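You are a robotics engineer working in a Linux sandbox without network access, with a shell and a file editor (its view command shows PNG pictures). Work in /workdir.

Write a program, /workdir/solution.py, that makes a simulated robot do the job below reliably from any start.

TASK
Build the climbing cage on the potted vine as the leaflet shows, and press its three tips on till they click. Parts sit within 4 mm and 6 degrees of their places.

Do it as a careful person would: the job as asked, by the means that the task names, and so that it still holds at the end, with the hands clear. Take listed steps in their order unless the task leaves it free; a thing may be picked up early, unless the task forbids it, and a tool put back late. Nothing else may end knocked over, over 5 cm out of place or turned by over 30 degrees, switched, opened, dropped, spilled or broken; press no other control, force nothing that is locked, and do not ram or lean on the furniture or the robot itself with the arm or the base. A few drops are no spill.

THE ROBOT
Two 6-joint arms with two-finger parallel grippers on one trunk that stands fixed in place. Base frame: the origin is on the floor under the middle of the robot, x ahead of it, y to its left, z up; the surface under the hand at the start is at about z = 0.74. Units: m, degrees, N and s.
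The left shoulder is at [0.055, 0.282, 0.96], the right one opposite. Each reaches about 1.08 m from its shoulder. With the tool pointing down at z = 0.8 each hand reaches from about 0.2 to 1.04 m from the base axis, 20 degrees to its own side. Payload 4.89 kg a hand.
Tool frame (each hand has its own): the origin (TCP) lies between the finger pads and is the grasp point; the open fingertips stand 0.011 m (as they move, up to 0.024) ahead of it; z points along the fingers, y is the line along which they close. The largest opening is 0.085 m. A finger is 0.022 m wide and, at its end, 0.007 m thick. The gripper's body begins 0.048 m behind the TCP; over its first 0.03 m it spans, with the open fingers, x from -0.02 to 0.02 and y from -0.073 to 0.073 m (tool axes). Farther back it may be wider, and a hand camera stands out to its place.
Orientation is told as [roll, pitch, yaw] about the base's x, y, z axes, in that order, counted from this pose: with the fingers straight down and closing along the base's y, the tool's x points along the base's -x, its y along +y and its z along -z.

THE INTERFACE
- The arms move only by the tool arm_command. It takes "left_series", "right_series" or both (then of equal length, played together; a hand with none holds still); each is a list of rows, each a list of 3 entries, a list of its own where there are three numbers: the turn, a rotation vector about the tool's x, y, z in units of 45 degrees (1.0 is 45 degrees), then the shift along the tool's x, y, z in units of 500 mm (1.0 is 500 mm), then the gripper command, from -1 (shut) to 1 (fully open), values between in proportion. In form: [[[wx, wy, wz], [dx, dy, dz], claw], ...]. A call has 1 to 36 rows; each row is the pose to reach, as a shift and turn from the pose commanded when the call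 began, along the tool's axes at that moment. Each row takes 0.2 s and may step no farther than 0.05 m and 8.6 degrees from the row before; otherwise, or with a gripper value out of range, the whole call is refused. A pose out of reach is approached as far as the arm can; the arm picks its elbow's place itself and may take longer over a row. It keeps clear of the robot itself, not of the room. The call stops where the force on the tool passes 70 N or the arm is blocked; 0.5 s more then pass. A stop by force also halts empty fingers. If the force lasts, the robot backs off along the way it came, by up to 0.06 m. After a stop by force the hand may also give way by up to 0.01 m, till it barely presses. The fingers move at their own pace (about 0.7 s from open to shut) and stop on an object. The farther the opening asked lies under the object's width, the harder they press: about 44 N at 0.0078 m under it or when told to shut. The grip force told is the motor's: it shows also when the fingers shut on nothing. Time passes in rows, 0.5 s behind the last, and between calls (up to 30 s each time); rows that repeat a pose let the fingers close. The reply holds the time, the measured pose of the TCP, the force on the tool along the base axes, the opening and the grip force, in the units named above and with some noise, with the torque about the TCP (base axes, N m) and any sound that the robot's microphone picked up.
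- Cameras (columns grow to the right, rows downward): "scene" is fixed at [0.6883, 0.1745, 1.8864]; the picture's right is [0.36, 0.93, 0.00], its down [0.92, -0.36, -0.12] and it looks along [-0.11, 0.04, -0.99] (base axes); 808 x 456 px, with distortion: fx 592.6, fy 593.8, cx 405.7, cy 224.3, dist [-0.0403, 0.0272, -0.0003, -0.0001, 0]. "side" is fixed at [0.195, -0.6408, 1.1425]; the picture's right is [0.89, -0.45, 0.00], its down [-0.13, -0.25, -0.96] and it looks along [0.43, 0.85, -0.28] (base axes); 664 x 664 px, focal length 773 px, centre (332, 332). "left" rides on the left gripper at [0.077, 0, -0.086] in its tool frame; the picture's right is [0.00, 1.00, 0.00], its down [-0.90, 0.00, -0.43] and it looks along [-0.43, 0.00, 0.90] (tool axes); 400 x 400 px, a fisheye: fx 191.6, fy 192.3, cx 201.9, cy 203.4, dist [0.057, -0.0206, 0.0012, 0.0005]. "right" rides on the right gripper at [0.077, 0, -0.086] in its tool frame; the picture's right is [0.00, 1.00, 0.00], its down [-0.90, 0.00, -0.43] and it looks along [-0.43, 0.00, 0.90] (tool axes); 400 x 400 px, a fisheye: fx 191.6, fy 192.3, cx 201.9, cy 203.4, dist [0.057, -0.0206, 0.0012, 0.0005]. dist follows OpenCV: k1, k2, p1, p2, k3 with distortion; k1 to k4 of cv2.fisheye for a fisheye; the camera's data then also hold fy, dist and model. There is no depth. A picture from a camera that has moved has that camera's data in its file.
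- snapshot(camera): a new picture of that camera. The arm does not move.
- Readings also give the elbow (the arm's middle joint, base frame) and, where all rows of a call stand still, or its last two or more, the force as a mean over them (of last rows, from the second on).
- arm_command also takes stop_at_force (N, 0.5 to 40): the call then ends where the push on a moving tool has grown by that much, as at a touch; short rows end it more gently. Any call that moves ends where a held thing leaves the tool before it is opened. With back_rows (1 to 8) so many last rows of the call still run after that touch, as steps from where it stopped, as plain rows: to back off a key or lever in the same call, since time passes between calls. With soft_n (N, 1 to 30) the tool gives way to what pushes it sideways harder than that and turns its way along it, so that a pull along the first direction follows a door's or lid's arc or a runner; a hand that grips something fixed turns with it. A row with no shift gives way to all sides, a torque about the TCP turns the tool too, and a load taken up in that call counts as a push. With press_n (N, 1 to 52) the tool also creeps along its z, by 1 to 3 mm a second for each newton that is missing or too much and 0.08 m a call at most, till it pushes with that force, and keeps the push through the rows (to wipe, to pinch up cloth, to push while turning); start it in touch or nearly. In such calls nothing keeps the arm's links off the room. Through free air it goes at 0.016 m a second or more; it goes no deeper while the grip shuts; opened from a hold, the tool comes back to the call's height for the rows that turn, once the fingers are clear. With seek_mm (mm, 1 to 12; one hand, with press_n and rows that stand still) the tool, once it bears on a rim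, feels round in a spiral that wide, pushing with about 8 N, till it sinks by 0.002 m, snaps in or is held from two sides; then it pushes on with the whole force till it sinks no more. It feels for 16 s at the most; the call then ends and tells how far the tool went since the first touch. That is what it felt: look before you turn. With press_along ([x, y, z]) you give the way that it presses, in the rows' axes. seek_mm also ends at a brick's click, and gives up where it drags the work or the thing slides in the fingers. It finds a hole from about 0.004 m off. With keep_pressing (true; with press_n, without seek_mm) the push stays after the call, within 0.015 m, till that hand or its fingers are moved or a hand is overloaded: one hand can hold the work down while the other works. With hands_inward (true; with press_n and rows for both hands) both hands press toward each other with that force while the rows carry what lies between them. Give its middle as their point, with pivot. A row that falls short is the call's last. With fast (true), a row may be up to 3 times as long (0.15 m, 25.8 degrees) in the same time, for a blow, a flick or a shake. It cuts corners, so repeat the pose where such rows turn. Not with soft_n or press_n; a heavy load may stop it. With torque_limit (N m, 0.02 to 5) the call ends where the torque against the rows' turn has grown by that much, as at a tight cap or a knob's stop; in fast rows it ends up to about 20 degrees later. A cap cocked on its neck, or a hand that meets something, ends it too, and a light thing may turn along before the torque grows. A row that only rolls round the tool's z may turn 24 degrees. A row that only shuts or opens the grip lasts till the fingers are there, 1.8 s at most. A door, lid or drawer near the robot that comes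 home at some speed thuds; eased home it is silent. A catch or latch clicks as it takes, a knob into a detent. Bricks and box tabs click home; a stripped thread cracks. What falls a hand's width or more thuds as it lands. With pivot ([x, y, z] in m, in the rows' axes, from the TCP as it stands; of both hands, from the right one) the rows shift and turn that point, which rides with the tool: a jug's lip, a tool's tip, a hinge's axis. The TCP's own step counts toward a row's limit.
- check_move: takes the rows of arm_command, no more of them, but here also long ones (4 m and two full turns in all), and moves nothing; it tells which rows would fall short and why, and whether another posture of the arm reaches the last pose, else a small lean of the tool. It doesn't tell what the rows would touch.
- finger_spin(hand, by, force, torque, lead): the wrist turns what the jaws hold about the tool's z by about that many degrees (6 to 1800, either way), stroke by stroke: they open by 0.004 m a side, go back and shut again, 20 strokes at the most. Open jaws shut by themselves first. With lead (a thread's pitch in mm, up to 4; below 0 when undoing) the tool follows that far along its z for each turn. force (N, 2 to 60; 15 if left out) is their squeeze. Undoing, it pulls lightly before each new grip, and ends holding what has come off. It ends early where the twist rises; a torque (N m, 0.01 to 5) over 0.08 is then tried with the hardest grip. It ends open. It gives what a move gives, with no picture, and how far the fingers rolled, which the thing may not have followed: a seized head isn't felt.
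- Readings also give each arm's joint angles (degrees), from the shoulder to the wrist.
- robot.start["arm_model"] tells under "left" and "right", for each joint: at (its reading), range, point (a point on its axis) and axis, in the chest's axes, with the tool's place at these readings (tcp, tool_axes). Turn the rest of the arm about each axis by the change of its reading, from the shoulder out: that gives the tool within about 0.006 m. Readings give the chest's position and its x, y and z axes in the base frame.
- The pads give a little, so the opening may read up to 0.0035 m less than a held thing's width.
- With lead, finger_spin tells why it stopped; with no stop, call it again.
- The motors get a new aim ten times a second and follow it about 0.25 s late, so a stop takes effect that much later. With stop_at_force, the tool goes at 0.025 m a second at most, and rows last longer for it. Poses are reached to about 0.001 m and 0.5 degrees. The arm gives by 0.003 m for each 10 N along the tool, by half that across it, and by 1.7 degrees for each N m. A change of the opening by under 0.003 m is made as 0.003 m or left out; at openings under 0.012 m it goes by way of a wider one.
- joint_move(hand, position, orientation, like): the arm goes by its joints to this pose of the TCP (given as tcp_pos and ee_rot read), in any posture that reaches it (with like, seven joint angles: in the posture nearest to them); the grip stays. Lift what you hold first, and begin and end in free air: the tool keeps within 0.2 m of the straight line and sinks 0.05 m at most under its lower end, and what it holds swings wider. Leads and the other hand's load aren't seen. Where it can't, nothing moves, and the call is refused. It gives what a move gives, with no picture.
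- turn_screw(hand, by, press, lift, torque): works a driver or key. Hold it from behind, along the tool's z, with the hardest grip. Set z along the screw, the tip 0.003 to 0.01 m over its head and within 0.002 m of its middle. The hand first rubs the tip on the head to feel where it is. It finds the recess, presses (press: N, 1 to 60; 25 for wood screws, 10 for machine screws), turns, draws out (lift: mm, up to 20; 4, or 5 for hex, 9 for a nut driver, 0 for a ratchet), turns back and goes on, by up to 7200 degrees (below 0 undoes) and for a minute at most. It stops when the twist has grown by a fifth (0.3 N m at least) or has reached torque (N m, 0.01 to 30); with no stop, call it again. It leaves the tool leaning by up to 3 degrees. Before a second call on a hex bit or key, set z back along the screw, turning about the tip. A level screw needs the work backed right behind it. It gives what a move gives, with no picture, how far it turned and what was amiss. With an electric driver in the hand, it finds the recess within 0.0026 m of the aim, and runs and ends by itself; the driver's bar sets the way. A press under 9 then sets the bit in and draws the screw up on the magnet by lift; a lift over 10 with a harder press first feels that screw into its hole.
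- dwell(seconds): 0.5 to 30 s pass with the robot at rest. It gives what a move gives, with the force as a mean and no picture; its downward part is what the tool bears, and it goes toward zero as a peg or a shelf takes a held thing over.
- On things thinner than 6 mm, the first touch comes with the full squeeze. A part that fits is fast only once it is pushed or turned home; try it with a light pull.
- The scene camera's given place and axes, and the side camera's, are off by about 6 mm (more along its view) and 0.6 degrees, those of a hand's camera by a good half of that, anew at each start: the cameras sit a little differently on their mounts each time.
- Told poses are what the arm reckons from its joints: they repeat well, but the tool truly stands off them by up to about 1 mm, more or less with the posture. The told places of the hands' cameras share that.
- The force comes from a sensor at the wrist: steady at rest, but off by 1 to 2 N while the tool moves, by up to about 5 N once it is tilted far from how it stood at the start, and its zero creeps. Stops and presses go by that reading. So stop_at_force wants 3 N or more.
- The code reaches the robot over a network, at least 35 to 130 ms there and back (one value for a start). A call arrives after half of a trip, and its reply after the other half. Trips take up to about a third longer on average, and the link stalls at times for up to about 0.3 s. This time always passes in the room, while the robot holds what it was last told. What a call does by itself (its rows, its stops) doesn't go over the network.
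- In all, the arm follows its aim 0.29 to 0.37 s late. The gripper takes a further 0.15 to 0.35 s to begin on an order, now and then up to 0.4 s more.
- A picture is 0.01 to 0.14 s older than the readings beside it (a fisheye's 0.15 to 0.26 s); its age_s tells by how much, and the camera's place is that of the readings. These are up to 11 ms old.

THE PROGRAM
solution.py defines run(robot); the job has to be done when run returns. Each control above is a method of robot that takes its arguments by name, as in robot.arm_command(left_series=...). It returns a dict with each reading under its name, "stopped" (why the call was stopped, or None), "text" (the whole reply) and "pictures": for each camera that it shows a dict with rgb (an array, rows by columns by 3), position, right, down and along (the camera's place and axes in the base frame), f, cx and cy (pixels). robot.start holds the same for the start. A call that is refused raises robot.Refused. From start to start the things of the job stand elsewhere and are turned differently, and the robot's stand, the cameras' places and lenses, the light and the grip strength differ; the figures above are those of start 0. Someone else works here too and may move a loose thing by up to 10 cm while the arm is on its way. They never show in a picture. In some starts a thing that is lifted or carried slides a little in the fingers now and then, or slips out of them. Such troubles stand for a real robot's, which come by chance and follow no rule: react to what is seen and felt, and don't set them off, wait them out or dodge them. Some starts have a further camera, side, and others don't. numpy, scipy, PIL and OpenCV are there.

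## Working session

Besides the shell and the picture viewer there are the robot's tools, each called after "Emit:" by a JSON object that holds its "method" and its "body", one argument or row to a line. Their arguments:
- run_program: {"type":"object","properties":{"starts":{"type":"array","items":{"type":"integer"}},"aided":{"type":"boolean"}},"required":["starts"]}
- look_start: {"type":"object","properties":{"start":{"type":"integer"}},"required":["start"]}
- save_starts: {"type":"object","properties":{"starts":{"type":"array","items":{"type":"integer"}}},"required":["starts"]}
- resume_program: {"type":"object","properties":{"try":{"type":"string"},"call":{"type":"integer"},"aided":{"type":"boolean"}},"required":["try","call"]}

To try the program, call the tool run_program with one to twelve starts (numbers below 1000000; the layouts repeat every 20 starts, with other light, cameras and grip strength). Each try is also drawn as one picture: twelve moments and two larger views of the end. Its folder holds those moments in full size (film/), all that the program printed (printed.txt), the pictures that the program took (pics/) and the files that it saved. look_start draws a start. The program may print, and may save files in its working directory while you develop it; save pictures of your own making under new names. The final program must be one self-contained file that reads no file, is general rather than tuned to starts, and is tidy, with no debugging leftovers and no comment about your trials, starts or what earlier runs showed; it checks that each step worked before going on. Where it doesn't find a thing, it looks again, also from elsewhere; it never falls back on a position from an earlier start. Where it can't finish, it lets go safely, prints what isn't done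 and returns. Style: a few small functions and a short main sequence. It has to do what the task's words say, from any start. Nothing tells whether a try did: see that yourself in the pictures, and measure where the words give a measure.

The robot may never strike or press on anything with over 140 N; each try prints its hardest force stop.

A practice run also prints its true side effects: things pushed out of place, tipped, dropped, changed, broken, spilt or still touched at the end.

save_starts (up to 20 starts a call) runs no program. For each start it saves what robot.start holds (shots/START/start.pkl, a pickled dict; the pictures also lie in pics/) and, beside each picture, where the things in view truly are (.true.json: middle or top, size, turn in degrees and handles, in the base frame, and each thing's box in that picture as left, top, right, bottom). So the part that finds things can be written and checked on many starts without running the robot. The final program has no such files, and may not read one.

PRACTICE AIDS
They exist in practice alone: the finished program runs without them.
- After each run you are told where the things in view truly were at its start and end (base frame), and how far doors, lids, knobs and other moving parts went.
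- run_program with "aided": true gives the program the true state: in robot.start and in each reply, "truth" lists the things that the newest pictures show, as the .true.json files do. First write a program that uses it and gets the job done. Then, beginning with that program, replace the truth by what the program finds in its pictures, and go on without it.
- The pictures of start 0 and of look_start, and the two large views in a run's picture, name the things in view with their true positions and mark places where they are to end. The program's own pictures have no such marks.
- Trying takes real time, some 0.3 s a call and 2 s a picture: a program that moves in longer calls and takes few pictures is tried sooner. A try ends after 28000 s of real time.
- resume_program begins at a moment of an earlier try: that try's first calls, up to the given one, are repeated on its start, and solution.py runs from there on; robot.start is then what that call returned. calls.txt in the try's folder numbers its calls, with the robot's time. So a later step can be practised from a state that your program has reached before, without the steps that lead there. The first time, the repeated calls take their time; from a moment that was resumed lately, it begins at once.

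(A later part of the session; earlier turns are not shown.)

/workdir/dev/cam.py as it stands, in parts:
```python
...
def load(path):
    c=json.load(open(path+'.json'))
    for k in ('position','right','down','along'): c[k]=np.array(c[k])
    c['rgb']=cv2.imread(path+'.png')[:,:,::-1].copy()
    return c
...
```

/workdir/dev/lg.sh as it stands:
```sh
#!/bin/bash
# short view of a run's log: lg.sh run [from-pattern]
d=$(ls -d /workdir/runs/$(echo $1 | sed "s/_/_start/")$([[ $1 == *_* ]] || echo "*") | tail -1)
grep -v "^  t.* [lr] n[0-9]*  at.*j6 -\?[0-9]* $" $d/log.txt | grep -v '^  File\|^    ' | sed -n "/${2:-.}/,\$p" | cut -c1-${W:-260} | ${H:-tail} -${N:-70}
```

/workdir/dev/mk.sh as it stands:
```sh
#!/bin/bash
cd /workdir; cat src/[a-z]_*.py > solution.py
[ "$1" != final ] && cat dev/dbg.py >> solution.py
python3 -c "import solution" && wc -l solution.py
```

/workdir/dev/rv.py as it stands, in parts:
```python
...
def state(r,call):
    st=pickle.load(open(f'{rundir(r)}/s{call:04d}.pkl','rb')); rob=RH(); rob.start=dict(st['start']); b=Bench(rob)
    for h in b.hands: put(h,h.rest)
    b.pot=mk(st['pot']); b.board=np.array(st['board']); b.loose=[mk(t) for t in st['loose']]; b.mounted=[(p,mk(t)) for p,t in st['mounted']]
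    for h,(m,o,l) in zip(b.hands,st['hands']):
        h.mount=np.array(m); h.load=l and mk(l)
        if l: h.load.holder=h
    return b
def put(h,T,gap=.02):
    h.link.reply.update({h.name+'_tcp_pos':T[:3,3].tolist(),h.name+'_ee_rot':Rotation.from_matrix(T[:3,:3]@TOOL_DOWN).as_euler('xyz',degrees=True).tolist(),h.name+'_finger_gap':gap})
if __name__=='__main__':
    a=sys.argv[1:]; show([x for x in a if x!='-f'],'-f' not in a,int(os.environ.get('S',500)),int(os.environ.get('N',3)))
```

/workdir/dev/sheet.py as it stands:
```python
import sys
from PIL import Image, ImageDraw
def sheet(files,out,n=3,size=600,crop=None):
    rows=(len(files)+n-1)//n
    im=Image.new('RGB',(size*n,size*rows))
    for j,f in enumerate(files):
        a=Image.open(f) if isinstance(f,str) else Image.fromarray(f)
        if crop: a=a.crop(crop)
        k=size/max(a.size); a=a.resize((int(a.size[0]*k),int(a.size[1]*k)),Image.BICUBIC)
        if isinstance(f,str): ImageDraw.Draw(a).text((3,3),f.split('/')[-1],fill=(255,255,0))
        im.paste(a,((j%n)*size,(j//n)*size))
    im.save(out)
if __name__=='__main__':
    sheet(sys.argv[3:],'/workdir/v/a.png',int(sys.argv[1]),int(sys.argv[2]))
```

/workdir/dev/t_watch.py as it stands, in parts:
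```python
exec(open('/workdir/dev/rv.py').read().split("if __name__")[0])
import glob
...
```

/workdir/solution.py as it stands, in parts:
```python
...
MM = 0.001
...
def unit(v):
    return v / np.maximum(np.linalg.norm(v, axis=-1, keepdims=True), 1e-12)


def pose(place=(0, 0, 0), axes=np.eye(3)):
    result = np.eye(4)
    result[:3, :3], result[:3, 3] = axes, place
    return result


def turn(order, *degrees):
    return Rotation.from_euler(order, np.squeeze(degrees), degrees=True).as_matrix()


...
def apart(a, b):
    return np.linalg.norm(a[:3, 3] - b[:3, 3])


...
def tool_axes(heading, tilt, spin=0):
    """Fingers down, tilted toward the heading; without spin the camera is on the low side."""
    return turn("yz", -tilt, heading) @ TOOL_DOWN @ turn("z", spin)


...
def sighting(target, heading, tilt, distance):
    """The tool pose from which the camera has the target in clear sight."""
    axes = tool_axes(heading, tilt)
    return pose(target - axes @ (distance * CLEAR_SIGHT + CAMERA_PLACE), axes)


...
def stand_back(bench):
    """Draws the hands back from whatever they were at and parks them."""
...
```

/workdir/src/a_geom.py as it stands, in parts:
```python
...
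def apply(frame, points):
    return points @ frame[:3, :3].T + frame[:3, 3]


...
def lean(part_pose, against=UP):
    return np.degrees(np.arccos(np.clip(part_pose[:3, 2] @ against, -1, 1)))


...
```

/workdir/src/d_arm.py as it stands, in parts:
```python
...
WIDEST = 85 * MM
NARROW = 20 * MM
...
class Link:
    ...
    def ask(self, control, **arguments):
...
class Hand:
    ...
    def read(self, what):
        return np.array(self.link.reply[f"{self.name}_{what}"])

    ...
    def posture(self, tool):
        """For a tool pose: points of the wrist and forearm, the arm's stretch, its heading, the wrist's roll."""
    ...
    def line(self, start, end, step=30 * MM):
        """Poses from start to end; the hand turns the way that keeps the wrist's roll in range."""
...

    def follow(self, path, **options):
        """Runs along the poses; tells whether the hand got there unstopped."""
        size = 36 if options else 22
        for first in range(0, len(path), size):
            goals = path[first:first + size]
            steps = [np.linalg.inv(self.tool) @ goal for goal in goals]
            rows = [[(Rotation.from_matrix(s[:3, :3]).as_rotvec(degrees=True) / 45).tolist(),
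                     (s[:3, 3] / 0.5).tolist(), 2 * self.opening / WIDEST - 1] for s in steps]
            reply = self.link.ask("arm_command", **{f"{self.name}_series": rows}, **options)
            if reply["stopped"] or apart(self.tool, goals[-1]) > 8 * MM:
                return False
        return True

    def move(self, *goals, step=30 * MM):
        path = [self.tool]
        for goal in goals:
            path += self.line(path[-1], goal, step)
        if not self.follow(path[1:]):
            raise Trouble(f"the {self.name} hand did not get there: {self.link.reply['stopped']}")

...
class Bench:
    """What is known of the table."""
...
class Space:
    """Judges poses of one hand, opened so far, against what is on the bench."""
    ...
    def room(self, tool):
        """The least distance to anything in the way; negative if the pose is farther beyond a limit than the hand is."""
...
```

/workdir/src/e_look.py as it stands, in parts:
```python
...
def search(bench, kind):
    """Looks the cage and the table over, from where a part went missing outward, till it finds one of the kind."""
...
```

Emit:
{"method": "run_program", "body": {
  "starts": [55],
  "aided": true
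}}

```text
start 55: the program ran to its end; ended at 44 s after 662 calls; force stops 0; side effects: none; picture: runs/014_start55/film.png
truly, at the start (base frame, m): potted vine middle [0.482, 0.077, 0.825], turned -3.0 degrees; long stake middle [0.66, -0.12, 0.813], turned -94.0 degrees; long stake middle [0.655, -0.181, 0.813], turned -94.0 degrees; long stake middle [0.651, -0.243, 0.813], turned -94.0 degrees; cage hoop middle [0.536, 0.52, 0.753], turned 120.0 degrees; short stake middle [0.602, -0.115, 0.795], turned -94.0 degrees; short stake middle [0.598, -0.177, 0.795], turned -94.0 degrees; short stake middle [0.593, -0.239, 0.795], turned -94.0 degrees; cage hoop middle [0.522, 0.303, 0.755], turned -68.0 degrees; stake tip middle [0.544, -0.111, 0.763], turned -94.0 degrees; stake tip middle [0.535, -0.197, 0.759], turned -174.0 degrees; stake tip middle [0.516, -0.237, 0.759], turned -20.0 degrees; stake board middle [0.598, -0.177, 0.753], turned -94.0 degrees; yellow t-shirt middle [0.808, -0.026, 0.772], its own corners (two of the hem, then the upper outer ends) [[0.729, -0.03, 0.741], [0.801, -0.022, 0.741], [0.857, -0.124, 0.741], [0.753, 0.051, 0.741]], the middle of its top edge [0.892, -0.048, 0.745], 20% lying open; tea towel middle [0.806, -0.332, 0.763], its own corners [[0.816, -0.194, 0.741], [0.737, -0.339, 0.741], [0.878, -0.44, 0.741], [0.884, -0.3, 0.752]], 23% lying open; hoop board middle [0.582, 0.368, 0.744], turned -92.0 degrees
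truly, at the end (base frame, m): potted vine middle [0.482, 0.077, 0.825], turned -3.0 degrees; long stake middle [0.66, -0.12, 0.813], turned -94.0 degrees; long stake middle [0.655, -0.181, 0.813], turned -94.0 degrees; long stake middle [0.651, -0.243, 0.813], turned -94.0 degrees; cage hoop middle [0.536, 0.52, 0.753], turned 120.0 degrees; short stake middle [0.602, -0.115, 0.795], turned -94.0 degrees; short stake middle [0.598, -0.177, 0.795], turned -94.0 degrees; short stake middle [0.593, -0.239, 0.795], turned -94.0 degrees; cage hoop middle [0.522, 0.303, 0.755], turned -68.0 degrees; stake tip middle [0.544, -0.111, 0.763], turned -94.0 degrees; stake tip middle [0.535, -0.197, 0.759], turned -174.0 degrees; stake tip middle [0.516, -0.237, 0.759], turned -20.0 degrees; hoop board middle [0.582, 0.368, 0.744], turned -92.0 degrees; stake board middle [0.598, -0.177, 0.753], turned -94.0 degrees
{'stopped': None, 'text': 'every row is in reach', 'every row is in reach': '', 'truth': [{'name': 'potted vine', 'centre': [0.482, 0.077, 0.825], 'size': [0.146, 0.146, 0.17], 'yaw': -3.0, 'tilt': 0, 'foot_top_z': [0.74, 0.91]}, {'name': 'long stake', 'centre': [0.66, -0.12, 0.813], 'size': [0.016, 0.016, 0.128], 'yaw': -94.0, 'tilt': 0, 'foot_top_z': [0.749, 0.877]}, {'name': 'long stake', 'centre': [0.655, -0.181, 0.813], 'size': [0.016, 0.016, 0.128], 'yaw': -94.0, 'tilt': 0, 'foot_top_z': [0.749, 0.877]}, {'name': 'long stake', 'centre': [0.651, -0.243, 0.813], 'size': [0.016, 0.016, 0.128], 'yaw': -94.0, 'tilt': 0, 'foot_top_z': [0.749, 0.877]}, {'name': 'cage hoop', 'centre': [0.536, 0.52, 0.753], 'size': [0.124, 0.118, 0.012], 'yaw': 120.0, 'tilt': 6, 'foot_top_z': [0.74, 0.765]}, {'name': 'short stake', 'centre': [0.602, -0.115, 0.795], 'size': [0.016, 0.016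, 0.093], 'yaw': -94.0, 'tilt': 0, 'foot_top_z': [0.749, 0.842]}, {'name': 'short stake', 'centre': [0.598, -0.177, 0.795], 'size': [0.016, 0.016, 0.093], 'yaw': -94.0, 'tilt': 0, 'foot_top_z': [0.749, 0.842]}, {'name': 'short stake', 'centre': [0.593, -0.239, 0.795], 'size': [0.016, 0.016, 0.093], 'yaw': -94.0, 'tilt': 0, 'foot_top_z': [0.749, 0.842]}, {'name': 'cage hoop', 'centre': [0.522, 0.303, 0.755], 'size': [0.124, 0.118, 0.012], 'yaw': -68.0, 'tilt': 0, 'foot_top_z': [0.749, 0.761]}, {'name': 'stake tip', 'centre': [0.544, -0.111, 0.763], 'size': [0.021, 0.02, 0.029], 'yaw': -94.0, 'tilt': 0, 'foot_top_z': [0.749, 0.778]}, {'name': 'stake tip', 'centre': [0.535, -0.197, 0.759], 'size': [0.021, 0.02, 0.029], 'yaw': -174.0, 'tilt': 90, 'foot_top_z': [0.749, 0.769]}, {'name': 'stake tip', 'centre': [0.516, -0.237, 0.759], 'size': [0.021, 0.02, 0.029], 'yaw': -20.0, 'tilt': 90, 'foot_top_z': [0.749, 0.769]}, {'name': 'hoop board', 'centre': [0.582, 0.368, 0.744], 'size': [0.31, 0.15, 0.009], 'yaw': -92.0, 'tilt': 0, 'foot_top_z': [0.74, 0.749]}, {'name': 'stake board', 'centre': [0.598, -0.177, 0.753], 'size': [0.19, 0.17, 0.027], 'yaw': -94.0, 'tilt': 0, 'foot_top_z': [0.74, 0.767]}]}
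```

```bash
cd /workdir; cat > /tmp/a.py <<'E'
exec(open('/workdir/dev/rv.py').read().split("if __name__")[0])
import collections
b=state('013_55',228); C=pickle.load(open('runs/014_start55/checks.pkl','rb')); cnt=collections.Counter(); k=0
for name,path,r in C:
    h=b.hands[name=='right']; t=r['text']; cnt[name,re.sub(r'[-\d.]+','N',t)[:150]]+=1
    if 'every row' not in t:
        i=int(re.search(r'\d+',t).group())-1; T=path[min(i,len(path)-1)]; j,st,hd,roll=h.posture(T)
        if k<45: print(name[0],i+1,len(path),(T[:3,3]*1e3).round(),'w',(j[0]*1e3).round(),'rad',round(np.linalg.norm((j[0]-h.base)[:2]),3),'st',round(st,3),'hd',round(hd),'roll',round(roll),'tilt',round(180-lean(T)),'|',t[:60]); k+=1
for a in cnt.most_common(12): print(a)
print([r['text'] for _,_,r in C if 'every row' not in r['text']][0])
E
python3 /tmp/a.py
```

```text
l 28 34 [ 352.  689. 1073.] w [ 322.  663. 1311.] rad 0.358 st 0.409 hd 65 roll 116 tilt 9 | left hand would fall short: row 28, 29, 30, 31, 32, 33, 34 (
l 29 30 [ 256.  451. 1065.] w [ 248.  515. 1298.] rad 0.211 st 0.367 hd 66 roll 114 tilt 15 | left hand would fall short: row 29, 30 (row 29: the arm woul
l 28 28 [ 409.  441. 1016.] w [ 411.  407. 1256.] rad 0.352 st 0.369 hd 20 roll 163 tilt 8 | left hand would fall short: row 28 (row 28: joint 6 at its e
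l 27 33 [380. 643. 965.] w [ 370.  653. 1207.] rad 0.388 st 0.362 hd 57 roll 127 tilt 3 | left hand would fall short: row 27, 28, 29, 30, 31, 32, 33 (
l 27 28 [564. 523. 810.] w [ 564.  525. 1052.] rad 0.515 st 0.408 hd 27 roll 156 tilt 0 | left hand would fall short: row 27, 28 (row 27: joint 6 at i
l 31 33 [ 389.  755. 1113.] w [ 270.  723. 1321.] rad 0.369 st 0.415 hd 76 roll 111 tilt 31 | left hand would fall short: row 31, 32, 33 (row 31: joint 6 
l 32 34 [368. 370. 997.] w [ 331.  509. 1192.] rad 0.285 st 0.311 hd 46 roll 131 tilt 37 | left hand would fall short: row 32, 33, 34 (row 32: joint 6 
l 15 22 [ 309.  344. 1114.] w [ 241.  391. 1341.] rad 0.183 st 0.371 hd 38 roll -122 tilt 20 | left hand would fall short: row 15, 16, 17, 18, 19, 20, 21, 
l 32 33 [496. 586. 986.] w [ 514.  421. 1163.] rad 0.454 st 0.383 hd 17 roll 159 tilt 43 | left hand would fall short: row 32, 33 (row 32: joint 6 at i
l 32 35 [ 383.  320. 1017.] w [ 334.  458. 1210.] rad 0.277 st 0.308 hd 37 roll 141 tilt 37 | left hand would fall short: row 32, 33, 34, 35 (row 32: join
l 28 35 [397. 704. 881.] w [ 370.  724. 1121.] rad 0.435 st 0.354 hd 62 roll 124 tilt 8 | left hand would fall short: row 28, 29, 30, 31, 32, 33, 34, 
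r 33 34 [ 416.  -34. 1148.] w [ 391.  132. 1322.] rad 0.644 st 0.683 hd 47 roll 127 tilt 44 | right hand would fall short: row 33, 34 (row 33: joint 6 at 
r 33 36 [ 369. -354. 1134.] w [ 315. -508. 1311.] rad 0.27 st 0.418 hd -49 roll -126 tilt 43 | right hand would fall short: row 33, 34, 35, 36 (row 33: the
r 29 30 [384. 219. 833.] w [ 233.  253. 1019.] rad 0.695 st 0.585 hd 64 roll 101 tilt 40 | right hand would fall short: row 29, 30 (row 29: the arm wou
r 22 25 [272. 269. 885.] w [ 219.  222. 1117.] rad 0.661 st 0.566 hd 64 roll 53 tilt 17 | right hand would fall short: row 22, 23, 24, 25 (row 22: the
r 27 30 [441.  19. 939.] w [ 435.   32. 1181.] rad 0.587 st 0.522 hd 37 roll 148 tilt 3 | right hand would fall short: row 27, 28, 29, 30 (row 27: joi
r 35 35 [344. 175. 968.] w [ 349.  -42. 1075.] rad 0.476 st 0.393 hd 36 roll 122 tilt 64 | right hand would fall short: row 35 (row 35: joint 6 at its 
r 11 12 [ 264. -432. 1039.] w [ 237. -485. 1273.] rad 0.189 st 0.331 hd -66 roll 124 tilt 14 | right hand would fall short: row 11, 12 (row 11: the arm wou
r 25 26 [310. 379. 971.] w [ 182.  232. 1114.] rad 0.663 st 0.593 hd 68 roll -13 tilt 54 | right hand would fall short: row 25, 26 (row 25: the arm wou
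r 30 34 [590. 177. 972.] w [ 492.  129. 1188.] rad 0.699 st 0.623 hd 41 roll 142 tilt 27 | right hand would fall short: row 30, 31, 32, 33, 34 (row 30:
r 28 30 [ 464.   96. 1075.] w [ 475.   64. 1314.] rad 0.638 st 0.63 hd 37 roll 149 tilt 8 | right hand would fall short: row 28, 29, 30 (row 28: joint 6
r 31 31 [ 260.  101. 1011.] w [ 254.  212. 1226.] rad 0.661 st 0.635 hd 61 roll 119 tilt 27 | right hand would fall short: row 31 (row 31: joint 6 at its 
r 29 33 [394. 131. 903.] w [ 339.  100. 1137.] rad 0.59 st 0.501 hd 49 roll 136 tilt 15 | right hand would fall short: row 29, 30, 31, 32, 33 (row 29:
r 28 31 [ 326.    5. 1048.] w [ 296.   -8. 1288.] rad 0.475 st 0.476 hd 44 roll 140 tilt 8 | right hand would fall short: row 28, 29, 30, 31 (row 28: joi
(('left', 'every row is in reach'), 319)
(('right', 'every row is in reach'), 317)
(('left', 'left hand would fall short: row N, N, N, N, N, N, N (row N: joint N at its end (N is at the shoulder); short by N m and N degrees; another posture of '), 2)
(('left', 'left hand would fall short: row N, N (row N: joint N at its end (N is at the shoulder); short by N m and N degrees; another posture of the arm reaches'), 2)
(('left', 'left hand would fall short: row N, N, N (row N: joint N at its end (N is at the shoulder); short by N m and N degrees; another posture of the arm reac'), 2)
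(('right', 'right hand would fall short: row N, N (row N: the arm would meet the other arm; short by N m and N degrees; no clear posture reaches the last pose fro'), 2)
(('right', 'right hand would fall short: row N, N, N, N (row N: joint N at its end (N is at the shoulder); short by N m and N degrees; another posture of the arm '), 2)
(('right', 'right hand would fall short: row N (row N: joint N at its end (N is at the shoulder); short by N m and N degrees; another posture of the arm reaches t'), 2)
(('right', 'right hand would fall short: row N, N, N, N, N (row N: joint N at its end (N is at the shoulder); short by N m and N degrees; another posture of the a'), 2)
(('left', "left hand would fall short: row N, N (row N: the arm would meet the robot's body; short by N m and N degrees; another posture of the arm reaches the l"), 1)
(('left', 'left hand would fall short: row N (row N: joint N at its end (N is at the shoulder); short by N m and N degrees; another posture of the arm reaches th'), 1)
(('left', "left hand would fall short: row N, N, N, N, N, N, N, N (row N: the arm would meet the robot's body; short by N m and N degrees; no clear posture reach"), 1)
left hand would fall short: row 28, 29, 30, 31, 32, 33, 34 (row 28: joint 6 at its end (1 is at the shoulder); short by 0.002 m and 65.0 degrees; another posture of the arm reaches the last pose)
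```

```bash
cd /workdir; sed -n '/== fetch #32[0-9]/,/== build #33/p' runs/013_start43/log.txt | cut -c1-200 | head -20; echo ....; sed -n '/== fetch #4[5-9][0-9] tip/,/== build #508/p' runs/013_start43/log.txt | grep -v "^  t.* [lr] n[0-9]*  at.*j6 -\?[0-9]* $" | cut -c1-220 | tail -32
```

```text
== fetch #320 tip
== inspect #320 right tip [704.  -84.9 751. ] lean 91.0/-4 m0.97/389
  t582.5 #321 l n12  at [ 401.3  511.7 1080.1] err [1.3 1.7 0.1] F[0.8 0.4 0.7] gap 18.4 j6 -38 
  t589.4 #323 r n27  at [727.9 -90.2 847.6] err [-1.   0.5  0.5] F[-1.1  0.6  0.3] gap 20.5 j6 42 
  t594.6 #326 r n16  at [724.7 -76.  846.3] err [ 0.2  0.  -0.8] F[-0.8  0.6 -0.4] gap 20.5 j6 -42 
 find#54 tip [93, 94]  [704.1 -85.4 751.1] lean 90.8/-4 m0.96/167
== take #328 right tip [704.1 -85.4 751.1] lean 90.8/-4 m0.96/389
  t601.0 #329 r n8  at [718.5 -85.7 818.1] err [-0.5  0.8  1.2] F[-0.4 -0.3  0.4] gap 40.5 j6 -69 
 fit#55 [95] tip [704.1 -85.4 751.1] lean 90.8/-4 m0.00/0 moved [0. 0. 0.] 0.0deg
!! TROUBLE take the tip is not where it was
== build #331
....
== fetch #456 tip
== inspect #456 right tip [793.6   2.8 745. ] lean 46.7/-154 m0.80/73
 find#81 tip [135, 136]  [789.6   1.  749.2] lean 44.7/-167 m0.96/153
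== take #463 right tip [789.6   1.  749.2] lean 44.7/-167 m0.96/73
 fit#82 [137] tip [792.    1.6 748.1] lean 43.8/-167 m0.59/48 moved [ 2.4  0.7 -1.1] 1.1deg
  t839.5 #468 r n9 {'stop_at_force': 6} at [783.3  -4.4 779.2] err [ 0.2  0.4 -0. ] F[-0.3 -0.3  0.6] gap 32.0 j6 -164 
== mount #469 right
== try_on #471 right
 fit#83 [138, 139] [615.5 250.2 739.9] 0.59/89 0.75/101 0.88/114 0.85/73 0.81/310 0.92/84 0.90/93 0.77/131 0.89/514 0.99/116 0.95/84 | tip* [11.  0. 34.] lean 132.7/180 m0.39/34 moved [ 3.9 -0.3  3.7] 2.4deg
 fit#84 [138, 139] [615.5 250.1 739.9] 0.58/88 0.75/102 0.88/113 0.85/73 0.81/311 0.92/83 0.90/94 0.76/128 0.89/518 0.99/117 0.95/84 | tip* [14.   0.1 31.1] lean 111.9/180 m0.33/30 moved [ 2.1 -0.3  4.2] 3.2deg
 fit#85 [138, 139] [615.5 250.4 739.9] 0.58/88 0.75/102 0.89/114 0.85/74 0.80/307 0.92/82 0.90/93 0.78/131 0.88/515 1.00/118 0.95/83 | tip* [ 7.  -0.  34.2] lean 157.6/179 m0.52/41 moved [ 5.5 -0.3  2.4] 2.5deg
 fit#86 [140, 141] [615.8 250.  739.8] 0.50/73 0.71/66 0.88/99 0.77/58 0.86/374 0.85/79 0.85/55 0.80/113 0.89/417 1.00/69 0.98/90 | tip* [ 7.5 -0.3 33.4] lean 159.8/179 m0.57/41 moved [ 0.5 -0.2 -0.8] 2.2deg
 fit#87 [142, 143] [615.7 250.  739.7] 0.49/67 0.77/72 0.87/93 0.65/49 0.88/379 0.85/78 0.85/53 0.78/107 0.86/404 1.00/67 1.00/94 | tip* [ 6.5 -0.5 34.2] lean 165.0/178 m0.62/44 moved [-1.  -0.2  0.9] 5.1deg
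 fit#88 [144, 145] [615.5 250.  739.7] 0.56/71 0.93/87 0.86/89 0.68/48 0.87/392 0.93/80 0.79/42 0.75/86 0.87/410 0.98/56 0.97/89 | tip* [ 5.3 -0.7 35. ] lean 171.0/176 m0.62/45 moved [-1.2 -0.2  0.7] 6.0deg
 fit#89 [146, 147] [615.8 249.8 739.7] 0.59/66 0.92/97 0.87/85 0.73/45 0.89/404 0.92/78 0.82/50 0.65/70 0.84/406 0.96/45 0.89/80 | tip* [ 5.3 -0.8 34.5] lean 175.2/171 m0.71/54 moved [ 0.  -0.1 -0.4] 4.2deg
!! TROUBLE try_on the tip won't line up
== check_pot #496 left
 fit#90 [148, 149, 150] [615.2 249.9 739.9] 0.50/74 0.64/95 0.48/60 0.79/134 0.90/809 0.92/107 0.89/152 0.82/190 0.88/1089 0.83/197 | tip [ 633.4  198.4 1018.8] lean 0.1/48 m0.93/166 moved [-0.3  2.7 -0.2] 0.1deg
 fit#91 [148, 149, 150] [611.2 239.1 739.3] 0.14/21 0.04/4 0.40/47 0.01/1 0.18/170 0.04/5 0.01/1 0.44/129 0.22/262 0.00/0 | tip [ 614.6  184.1 1018.3] lean 0.0/-83 m0.00/0 moved [12.5  5.2 -0.7] 0.0deg
 fit#92 [148, 149, 150] [689.  211.3 740.1] 0.07/15 0.19/12 0.06/11 0.07/10 0.02/14 0.00/0 0.01/2 0.05/11 0.02/15 0.00/0 | tip [ 662.   163.3 1019.1] lean 0.0/-127 m0.00/0 moved [-6.8  6.4  0.1] 0.0deg
 fit#93 [148, 149, 150] [617.3 245.6 739.2] 0.08/11 0.14/15 0.21/27 0.00/0 0.43/414 0.05/8 0.01/1 0.25/52 0.37/446 0.00/0 | tip [ 608.5  191.2 1018.3] lean 0.1/-60 m0.01/2 moved [-0.8 11.7 -0.7] 0.1deg
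 fit#94 [148, 149, 150] [615.2 250.1 739.9] 0.50/74 0.65/94 0.46/52 0.80/134 0.90/812 0.93/102 0.90/153 0.83/185 0.88/1090 0.83/198 | tip [ 633.4  198.6 1018.8] lean 0.1/40 m0.94/167 moved [-1.4  0.4 -0.2] 0.1deg
== try_on #508 right
!! TROUBLE try_on there is no room to mount the tip
== build #508
```

```bash
cd /workdir; python3 dev/rv.py 013_43 p95 81 82 83 89 p147
```

```text
(no output)
```

View /workdir/v/a.png

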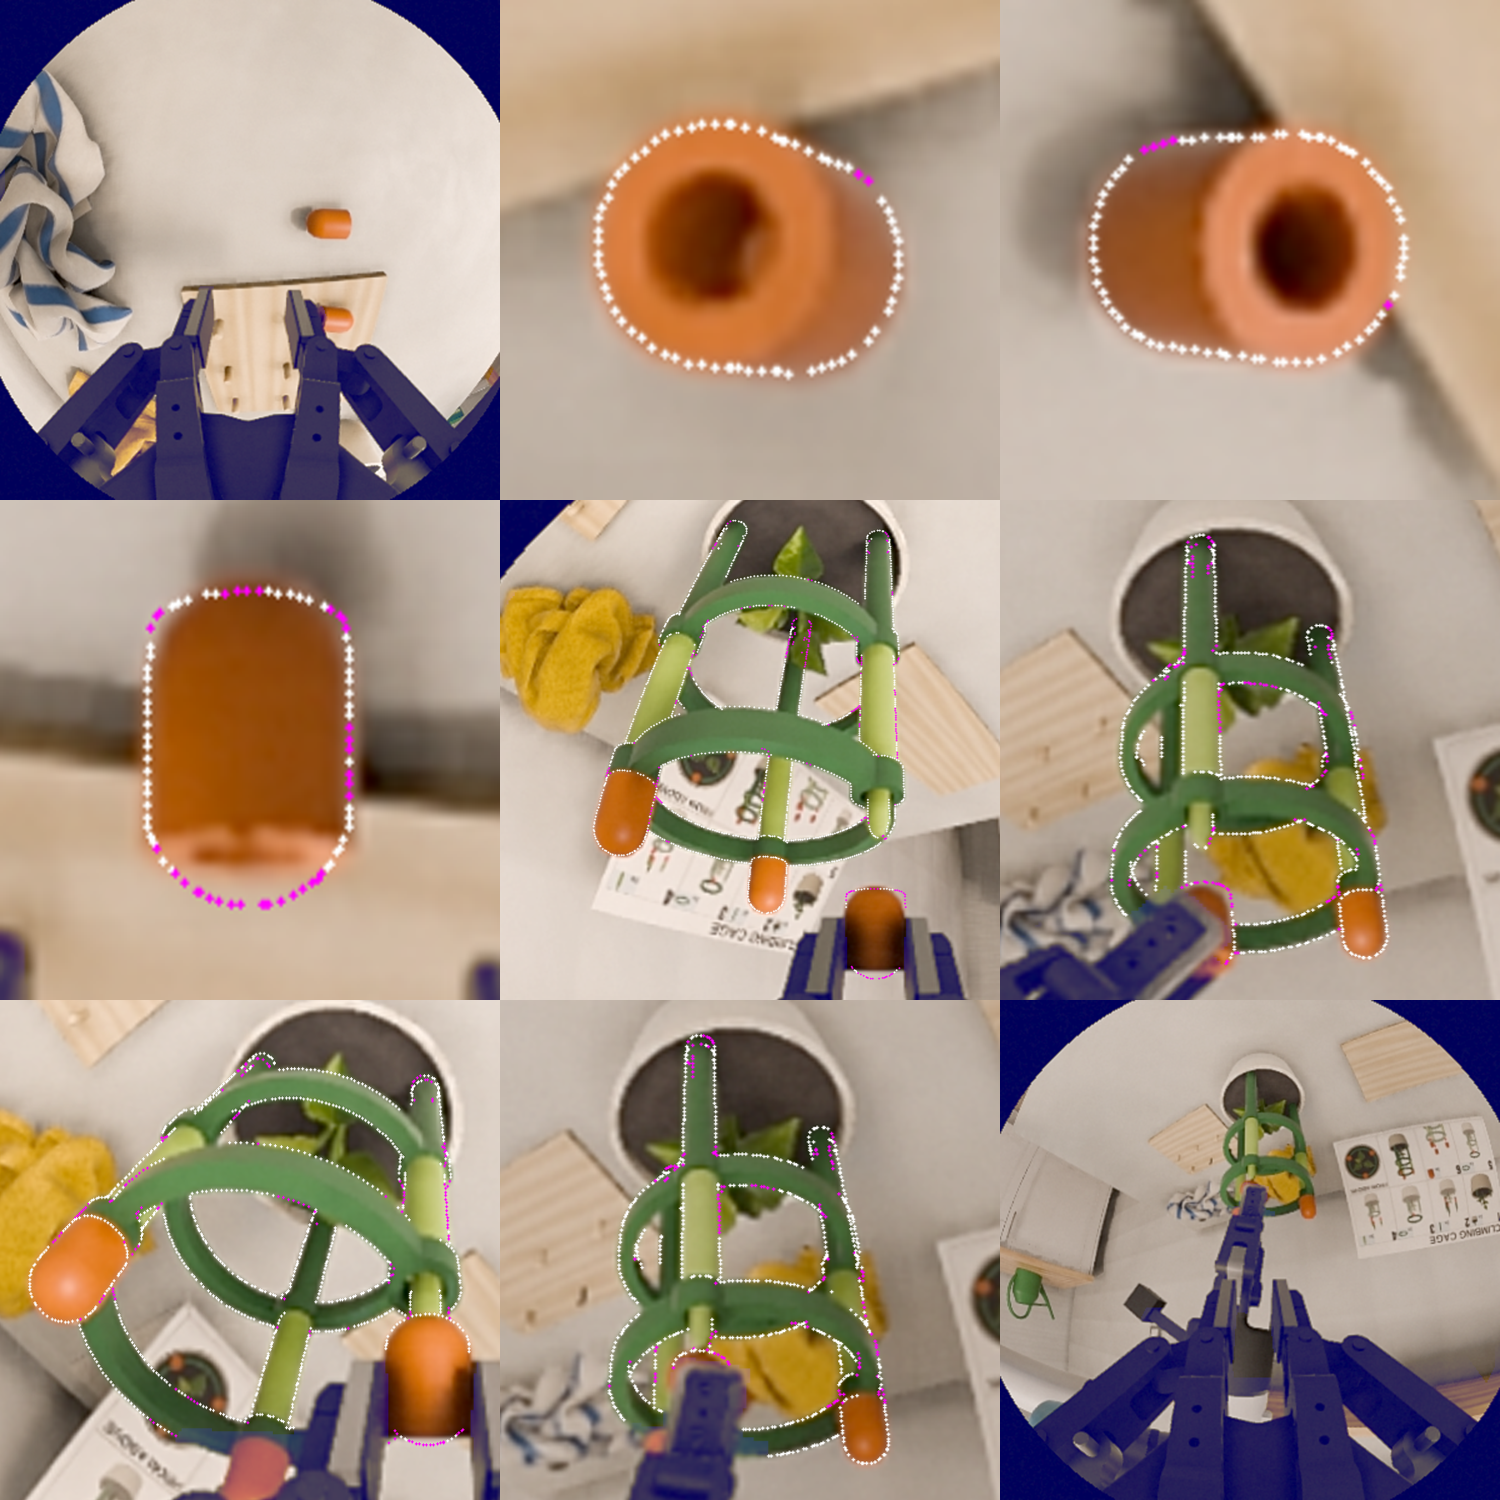

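```bash
cd /workdir; H=head N=60 W=200 dev/lg.sh 013_41 "== mount #18[0-9]" | grep -v "fit#\|find#" | head -40; sed -n '/== fetch #6[0-9][0-9] tip/,/== build #675/p' runs/013_start41/log.txt | grep "find#\|TROUBLE\|search" | tail -6 | cut -c1-200; grep -B3 -A3 "won't go on" runs/013_start41/log.txt | cut -c1-230
```

```text
== mount #182 left
== try_on #184 left
!! TROUBLE try_on the right hand did not get there: None
== check_pot #188 right
  ** heard thud call 189
  t345.9 #189 l n15  at [ 482.9  325.5 1071.6] err [  82.9 -184.5   -8.4] F[ 0.7  0.1 -0.2] gap 0.0 j6 -12 |stopped in row 9 (left hand): the held thing left the tool; the commanded pose is now the me
!! TROUBLE check_pot the left hand did not get there: stopped in row 9 (left hand): the held thing left the tool; the commanded pose is now the measured one
== build #189
== locate_pot #192
== check_pot #205 left
== locate_parts #214
== fetch #233 hoop
== inspect #233 left hoop [499.  420.9 749. ] lean 0.5/5 m0.93/990
== take #240 left hoop [498.7 421.  749.6] lean 0.5/88 m0.92/990
  t436.8 #245 l n8 {'stop_at_force': 6} at [490.1 366.8 776.2] err [-0.7  0.1  0.2] F[0.2 0.1 0.7] gap 20.0 j6 -19 
== mount #246 left
== try_on #248 left
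!! TROUBLE try_on the right hand did not get there: None
== check_pot #252 right
== try_on #263 left
  t498.4 #274 l n28 {'stop_at_force': 5} at [576.3 117.7 965.3] err [-0.  -0.1 10.4] F[0.8 0.  0.5] gap 8.4 j6 4 
  t509.1 #280 l n28 {'stop_at_force': 5} at [576.9 117.8 962.6] err [-0.1  0.3  8.1] F[ 0.5  0.8 -0.1] gap 8.4 j6 4 
!! TROUBLE try_on the hoop won't go on
== build #281
== locate_pot #285
== check_pot #291 right
== lay_down #300 left
  t561.9 #303 l n27 {'stop_at_force': 4} at [451.9 537.8 767.6] err [0.4 0.5 0.9] F[1.1 0.5 0.6] gap 8.4 j6 74 |stopped in row 27 (left hand): the force on the tool changed by as much as was asked; th
== let_go #303 left
 find#124 tip [182, 183]  [506.1 184.6 752.4] lean 95.2/-69 m0.97/117
 find#125 tip [184, 185]  [508.1 184.4 748.3] lean 81.1/-76 m0.96/109
!! TROUBLE fetch there is no room to take a tip
  t503.6 #279 l n3  at [577.7 117.4 987.2] err [ 0.7 -0.1 -0.3] F[0.1 0.3 0.3] gap 8.4 j6 4 
  t509.1 #280 l n28 {'stop_at_force': 5} at [576.9 117.8 962.6] err [-0.1  0.3  8.1] F[ 0.5  0.8 -0.1] gap 8.4 j6 4 
  t511.4 #281 l n8  at [576.6 117.9 992.1] err [-0.4  0.4  0.6] F[ 0.8  0.7 -1. ] gap 8.4 j6 4 
!! TROUBLE try_on the hoop won't go on
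== build #281
  t513.5 #282 l n7  at [ 576.8  117.7 1016.9] err [ 0.2 -0.2 -0.2] F[ 0.7  0.5 -0.9] gap 8.4 j6 4 
  t514.8 #283 l n3  at [ 576.3  118.1 1042.4] err [-0.5  0.4  0.5] F[ 0.3  0.3 -1.2] gap 8.4 j6 4 
```

```bash
cd /workdir; python3 - <<'E'
def sub(f,a,b):
    s=open(f).read(); assert s.count(a)==1,(f,a,s.count(a)); open(f,'w').write(s.replace(a,b))
sub('src/d_arm.py','''    def follow(self, path, **options):
        """Runs along the poses; tells whether the hand got there unstopped."""
        size = 36 if options else 22
        for first in range(0, len(path), size):
            goals = path[first:first + size]
            steps = [np.linalg.inv(self.tool) @ goal for goal in goals]
            rows = [[(Rotation.from_matrix(s[:3, :3]).as_rotvec(degrees=True) / 45).tolist(),
                     (s[:3, 3] / 0.5).tolist(), 2 * self.opening / WIDEST - 1] for s in steps]
            reply = self.link.ask("arm_command", **{f"{self.name}_series": rows}, **options)
            if reply["stopped"] or apart(self.tool, goals[-1]) > 8 * MM:
                return False
        return True

    def move(self, *goals, step=30 * MM):
        path = [self.tool]
        for goal in goals:
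            path += self.line(path[-1], goal, step)
        if not self.follow(path[1:]):
''','''    def way(self, goals, step=30 * MM):
        path = [self.tool]
        for goal in goals:
            path += self.line(path[-1], goal, step)
        return path[1:]

    def series(self, path):
        """The poses as the robot's rows; their turn may grow beyond half a turn."""
        rows, turned = [], np.zeros(3)
        for step in np.linalg.inv(self.tool) @ path:
            least = Rotation.from_matrix(step[:3, :3]).as_rotvec(degrees=True)
            turned = min(least, least - 360 * unit(least), key=lambda other: np.linalg.norm(other - turned))
            rows.append([(turned / 45).tolist(), (step[:3, 3] / 0.5).tolist(), 2 * self.opening / WIDEST - 1])
        return {f"{self.name}_series": rows}

    def reaches(self, *goals):
        """Whether the robot says that the arm can go that way."""
        path = self.way(goals)
        rows = self.series(path[::-(len(path) // 36 + 1)][::-1])
        return "fall short" not in self.link.ask("check_move", **rows)["text"]

    def follow(self, path, **options):
        """Runs along the poses; tells whether the hand got there unstopped."""
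        size = 36 if options else 22
        for first in range(0, len(path), size):
            goals = path[first:first + size]
            reply = self.link.ask("arm_command", **self.series(goals), **options)
            if reply["stopped"] or apart(self.tool, goals[-1]) > 8 * MM:
                return False
        return True

    def move(self, *goals, step=30 * MM):
        if not self.follow(self.way(goals, step)):
''')
E
dev/mk.sh final; cat >> solution.py <<'E'

def run(robot):
    import pickle
    bench = Bench(robot); stand_back(bench); rng = np.random.default_rng(0); out = []
    left, right = bench.hands; texts = []
    def check(hand, T):
        path = hand.way([T]); rows = hand.series(path[::-(len(path) // 36 + 1)][::-1])
        try: t = robot.check_move(**rows)['text']
        except robot.Refused as e: t = 'REFUSED ' + str(e)
        return path[::-(len(path) // 36 + 1)][::-1], t
    for yaw in (150, 165, -150, -165):
        h = left.posture(left.tool)[2]
        print(yaw, check(left, pose([.4, .7, 1.0], tool_axes(65 + yaw, 0)))[1][:90], len(left.way([pose([.4, .7, 1.0], tool_axes(65 + yaw, 0))])))
    for hand, T, target in [(left, pose([.576, .118, 1.05], tool_axes(-15, 0)), [.59, .17, 1.02]),
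                            (left, pose([.55, .21, 1.05], tool_axes(45, 0)), [.59, .17, 1.02]),
                            (left, pose([.56, -.017, 1.05], tool_axes(-10, 0)), [.567, .038, 1.02]),
                            (right, pose([.62, .2, 1.06], tool_axes(50, 30)), [.63, .21, 1.0]),
                            (right, pose([.45, .25, 1.06], tool_axes(40, 45)), [.46, .26, 1.03])]:
        hand.move(T); w = hand.other
        for view in product(-w.side * np.arange(-30, 106, 15), (30, 45, 58), (0.19, 0.24, 0.30)):
            G = sighting(np.array(target), *view)
            if Space(bench, w, NARROW).room(G) < -0.02: continue
            out.append((w.name, hand.tool, *check(w, G)))
        hand.move(hand.rest)
    pickle.dump(out, open('checks.pkl', 'wb'))
E
```

```text
1257 solution.py
```

Emit:
{"method": "run_program", "body": {
  "starts": [55],
  "aided": true
}}

```text
start 55: the program ran to its end; ended at 58 s after 209 calls; force stops 0; side effects: none; picture: runs/015_start55/film.png
truly, at the start (base frame, m): potted vine middle [0.482, 0.077, 0.825], turned -3.0 degrees; long stake middle [0.66, -0.12, 0.813], turned -94.0 degrees; long stake middle [0.655, -0.181, 0.813], turned -94.0 degrees; long stake middle [0.651, -0.243, 0.813], turned -94.0 degrees; cage hoop middle [0.536, 0.52, 0.753], turned 120.0 degrees; short stake middle [0.602, -0.115, 0.795], turned -94.0 degrees; short stake middle [0.598, -0.177, 0.795], turned -94.0 degrees; short stake middle [0.593, -0.239, 0.795], turned -94.0 degrees; cage hoop middle [0.522, 0.303, 0.755], turned -68.0 degrees; stake tip middle [0.544, -0.111, 0.763], turned -94.0 degrees; stake tip middle [0.535, -0.197, 0.759], turned -174.0 degrees; stake tip middle [0.516, -0.237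, 0.759], turned -20.0 degrees; stake board middle [0.598, -0.177, 0.753], turned -94.0 degrees; yellow t-shirt middle [0.808, -0.026, 0.772], its own corners (two of the hem, then the upper outer ends) [[0.729, -0.03, 0.741], [0.801, -0.022, 0.741], [0.857, -0.124, 0.741], [0.753, 0.051, 0.741]], the middle of its top edge [0.892, -0.048, 0.745], 20% lying open; tea towel middle [0.806, -0.332, 0.763], its own corners [[0.816, -0.194, 0.741], [0.737, -0.339, 0.741], [0.878, -0.44, 0.741], [0.884, -0.3, 0.752]], 23% lying open; hoop board middle [0.582, 0.368, 0.744], turned -92.0 degrees
truly, at the end (base frame, m): potted vine middle [0.482, 0.077, 0.825], turned -3.0 degrees; long stake middle [0.66, -0.12, 0.813], turned -94.0 degrees; long stake middle [0.655, -0.181, 0.813], turned -94.0 degrees; long stake middle [0.651, -0.243, 0.813], turned -94.0 degrees; cage hoop middle [0.536, 0.52, 0.753], turned 120.0 degrees; short stake middle [0.602, -0.115, 0.795], turned -94.0 degrees; short stake middle [0.598, -0.177, 0.795], turned -94.0 degrees; short stake middle [0.593, -0.239, 0.795], turned -94.0 degrees; cage hoop middle [0.522, 0.303, 0.755], turned -68.0 degrees; stake tip middle [0.544, -0.111, 0.763], turned -94.0 degrees; stake tip middle [0.535, -0.197, 0.759], turned -174.0 degrees; stake tip middle [0.516, -0.237, 0.759], turned -20.0 degrees; hoop board middle [0.582, 0.368, 0.744], turned -92.0 degrees; stake board middle [0.598, -0.177, 0.753], turned -94.0 degrees
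150 every row is in reach 31
165 every row is in reach 33
-150 every row is in reach 13
-165 every row is in reach 15
```

```bash
cd /workdir; cat > /tmp/a.py <<'E'
exec(open('/workdir/dev/rv.py').read().split("if __name__")[0])
import collections
b=state('013_55',228); b.pot=None; b.loose=[]; b.board=None; C=pickle.load(open('runs/015_start55/checks.pkl','rb')); cnt=collections.Counter(); R=[]
def chain(h,T):
    j,st,hd,roll=h.posture(T); wrist,kn,f0,f2=j[0],j[1],j[2],j[3]; elbow=f0+(f2-f0)*5
    seg=lambda a,c:np.linspace(a,c,12)
    return dict(tcp=seg(T[:3,3],T[:3,3]-.05*T[:3,2]),hand=seg(T[:3,3]-.05*T[:3,2],wrist),cam=apply(T,np.array([[.077,0,-.1]])),wr=seg(wrist,kn),kn=seg(kn,f0),fore=seg(f0,elbow),up=seg(elbow,h.base))
for name,To,path,t in C:
    h=b.hands[name=='right']; put(h.other,To); sp=Space(b,h,NARROW); cnt[re.sub(r'[-\d.]+','N',re.sub(r'row [\d, ]+','',t))[:90]]+=1
    bad='other arm' in t; 
    if 'fall short' in t and not bad: continue
    i=int(re.search(r'\d+',t).group())-1 if bad else len(path)-1
    T=path[i]; A,B=chain(h,T),chain(h.other,To)
    d=sorted((np.linalg.norm(A[p][:,None]-B[q],axis=-1).min(),p,q) for p in A for q in B)
    R.append((sp.room(T),bad,name[0],[(round(x*1e3),p,q) for x,p,q in d[:2]]))
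for a in cnt.most_common(6): print(a)
R.sort(key=lambda r:r[0])
print(''.join('X' if r[1] else '.' for r in R)); print([round(r[0]*1e3) for r in R[::8]])
for r in R:
    if r[1] or r[0]<.012: print(round(r[0]*1e3),*r[1:])
E
python3 /tmp/a.py
```

```text
('every row is in reach', 185)
("left hand would fall short: (: the arm would meet the robot's body; short by N m and N deg", 4)
('right hand would fall short: (: the arm would meet the other arm; short by N m and N degre', 3)
('left hand would fall short: (: the arm would meet the other arm; short by N m and N degree', 1)
X.X.............................................................................................................................................X...............................X............
[-27, -18, -15, -13, -9, -7, -3, 0, 2, 5, 9, 12, 17, 20, 25, 28, 32, 38, 45, 53, 67, 83, 97, 119]
-27 True r [(55, 'tcp', 'cam'), (98, 'hand', 'kn')]
-20 False r [(24, 'tcp', 'cam'), (59, 'hand', 'cam')]
-19 True r [(59, 'tcp', 'cam'), (101, 'hand', 'kn')]
-19 False l [(66, 'tcp', 'hand'), (72, 'tcp', 'tcp')]
-19 False l [(66, 'tcp', 'hand'), (66, 'tcp', 'tcp')]
-19 False r [(20, 'tcp', 'cam'), (58, 'hand', 'cam')]
-18 False r [(67, 'tcp', 'cam'), (71, 'hand', 'cam')]
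-18 False r [(22, 'tcp', 'cam'), (58, 'hand', 'cam')]
-18 False l [(65, 'tcp', 'hand'), (65, 'tcp', 'tcp')]
-18 False r [(28, 'tcp', 'cam'), (62, 'hand', 'cam')]
-18 False r [(25, 'tcp', 'cam'), (60, 'hand', 'cam')]
-17 False r [(45, 'tcp', 'cam'), (65, 'tcp', 'hand')]
-17 False r [(79, 'tcp', 'cam'), (83, 'tcp', 'hand')]
-17 False l [(58, 'cam', 'hand'), (64, 'tcp', 'hand')]
-16 False r [(58, 'tcp', 'cam'), (96, 'tcp', 'kn')]
-16 False l [(45, 'tcp', 'tcp'), (46, 'tcp', 'hand')]
-15 False r [(46, 'tcp', 'cam'), (66, 'tcp', 'hand')]
-15 False r [(63, 'tcp', 'hand'), (72, 'tcp', 'tcp')]
-15 False l [(70, 'tcp', 'tcp'), (75, 'tcp', 'hand')]
-14 False r [(41, 'tcp', 'cam'), (71, 'hand', 'cam')]
-14 False r [(37, 'tcp', 'cam'), (68, 'hand', 'cam')]
-14 False l [(60, 'tcp', 'tcp'), (63, 'tcp', 'hand')]
-14 False l [(92, 'tcp', 'hand'), (115, 'hand', 'hand')]
-14 False l [(79, 'tcp', 'hand'), (94, 'tcp', 'tcp')]
-13 False r [(77, 'tcp', 'hand'), (80, 'tcp', 'cam')]
-13 False r [(41, 'tcp', 'cam'), (71, 'hand', 'cam')]
-13 False l [(98, 'tcp', 'cam'), (112, 'tcp', 'hand')]
-12 False r [(70, 'tcp', 'cam'), (85, 'tcp', 'hand')]
-12 False l [(68, 'tcp', 'hand'), (68, 'tcp', 'tcp')]
-12 False l [(46, 'tcp', 'tcp'), (48, 'tcp', 'hand')]
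-12 False r [(55, 'tcp', 'cam'), (104, 'hand', 'cam')]
-11 False r [(64, 'tcp', 'cam'), (92, 'hand', 'cam')]
-9 False r [(64, 'tcp', 'hand'), (73, 'tcp', 'tcp')]
-9 False l [(86, 'tcp', 'hand'), (95, 'cam', 'hand')]
-9 False r [(54, 'tcp', 'cam'), (102, 'tcp', 'hand')]
-8 False l [(71, 'tcp', 'hand'), (75, 'tcp', 'cam')]
-8 False l [(64, 'tcp', 'tcp'), (68, 'tcp', 'hand')]
-7 False r [(56, 'tcp', 'cam'), (80, 'hand', 'cam')]
-7 False l [(75, 'tcp', 'hand'), (79, 'tcp', 'tcp')]
-7 False r [(79, 'tcp', 'cam'), (86, 'hand', 'cam')]
-7 False l [(67, 'tcp', 'hand'), (67, 'tcp', 'tcp')]
-7 False l [(74, 'tcp', 'hand'), (77, 'tcp', 'tcp')]
-7 False l [(73, 'tcp', 'hand'), (73, 'cam', 'hand')]
-6 False r [(50, 'tcp', 'cam'), (79, 'hand', 'cam')]
-5 False l [(87, 'tcp', 'hand'), (98, 'tcp', 'tcp')]
-4 False l [(101, 'tcp', 'hand'), (124, 'hand', 'hand')]
-4 False l [(82, 'tcp', 'tcp'), (82, 'tcp', 'hand')]
-3 False l [(69, 'tcp', 'hand'), (69, 'tcp', 'tcp')]
-3 False l [(76, 'tcp', 'tcp'), (83, 'tcp', 'hand')]
-3 False l [(74, 'tcp', 'hand'), (74, 'tcp', 'tcp')]
-3 False l [(89, 'tcp', 'hand'), (114, 'hand', 'hand')]
-3 False r [(84, 'tcp', 'hand'), (90, 'tcp', 'cam')]
-3 False r [(83, 'tcp', 'hand'), (87, 'tcp', 'tcp')]
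-2 False r [(72, 'tcp', 'hand'), (104, 'tcp', 'cam')]
-2 False r [(72, 'tcp', 'hand'), (107, 'hand', 'hand')]
-1 False l [(84, 'tcp', 'hand'), (98, 'tcp', 'tcp')]
0 False l [(66, 'tcp', 'tcp'), (72, 'tcp', 'hand')]
0 False r [(72, 'tcp', 'hand'), (107, 'hand', 'hand')]
0 False r [(75, 'tcp', 'hand'), (110, 'hand', 'hand')]
1 False r [(85, 'tcp', 'cam'), (117, 'tcp', 'hand')]
1 False r [(76, 'tcp', 'hand'), (91, 'tcp', 'cam')]
2 False l [(80, 'tcp', 'hand'), (82, 'tcp', 'tcp')]
2 False r [(78, 'tcp', 'hand'), (82, 'tcp', 'cam')]
2 False l [(87, 'tcp', 'hand'), (88, 'tcp', 'tcp')]
2 False r [(64, 'tcp', 'cam'), (89, 'tcp', 'hand')]
3 False l [(71, 'tcp', 'hand'), (71, 'tcp', 'tcp')]
3 False r [(67, 'tcp', 'cam'), (113, 'hand', 'cam')]
3 False l [(84, 'tcp', 'hand'), (88, 'tcp', 'tcp')]
3 False l [(72, 'tcp', 'hand'), (72, 'tcp', 'tcp')]
3 False l [(79, 'tcp', 'tcp'), (80, 'tcp', 'hand')]
4 False r [(65, 'tcp', 'cam'), (93, 'hand', 'cam')]
5 False l [(74, 'tcp', 'tcp'), (74, 'tcp', 'hand')]
5 False r [(88, 'tcp', 'hand'), (92, 'tcp', 'tcp')]
6 False l [(97, 'tcp', 'hand'), (98, 'tcp', 'tcp')]
8 False r [(89, 'tcp', 'hand'), (100, 'tcp', 'cam')]
8 False r [(90, 'tcp', 'cam'), (96, 'tcp', 'hand')]
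8 False l [(79, 'tcp', 'tcp'), (89, 'tcp', 'hand')]
8 False l [(89, 'tcp', 'tcp'), (91, 'tcp', 'hand')]
9 False l [(75, 'tcp', 'tcp'), (75, 'tcp', 'hand')]
9 False r [(69, 'tcp', 'cam'), (117, 'hand', 'cam')]
9 False r [(71, 'tcp', 'cam'), (118, 'hand', 'cam')]
10 False l [(95, 'tcp', 'hand'), (103, 'tcp', 'tcp')]
10 False l [(86, 'tcp', 'hand'), (87, 'tcp', 'tcp')]
10 False r [(70, 'tcp', 'cam'), (117, 'hand', 'cam')]
10 False r [(70, 'tcp', 'cam'), (117, 'hand', 'cam')]
11 False l [(97, 'tcp', 'hand'), (97, 'tcp', 'tcp')]
11 False r [(72, 'tcp', 'cam'), (119, 'hand', 'cam')]
12 False l [(84, 'tcp', 'tcp'), (85, 'tcp', 'hand')]
12 False r [(74, 'tcp', 'cam'), (120, 'hand', 'cam')]
45 True r [(112, 'tcp', 'cam'), (153, 'hand', 'cam')]
97 True l [(185, 'tcp', 'hand'), (186, 'tcp', 'tcp')]
```

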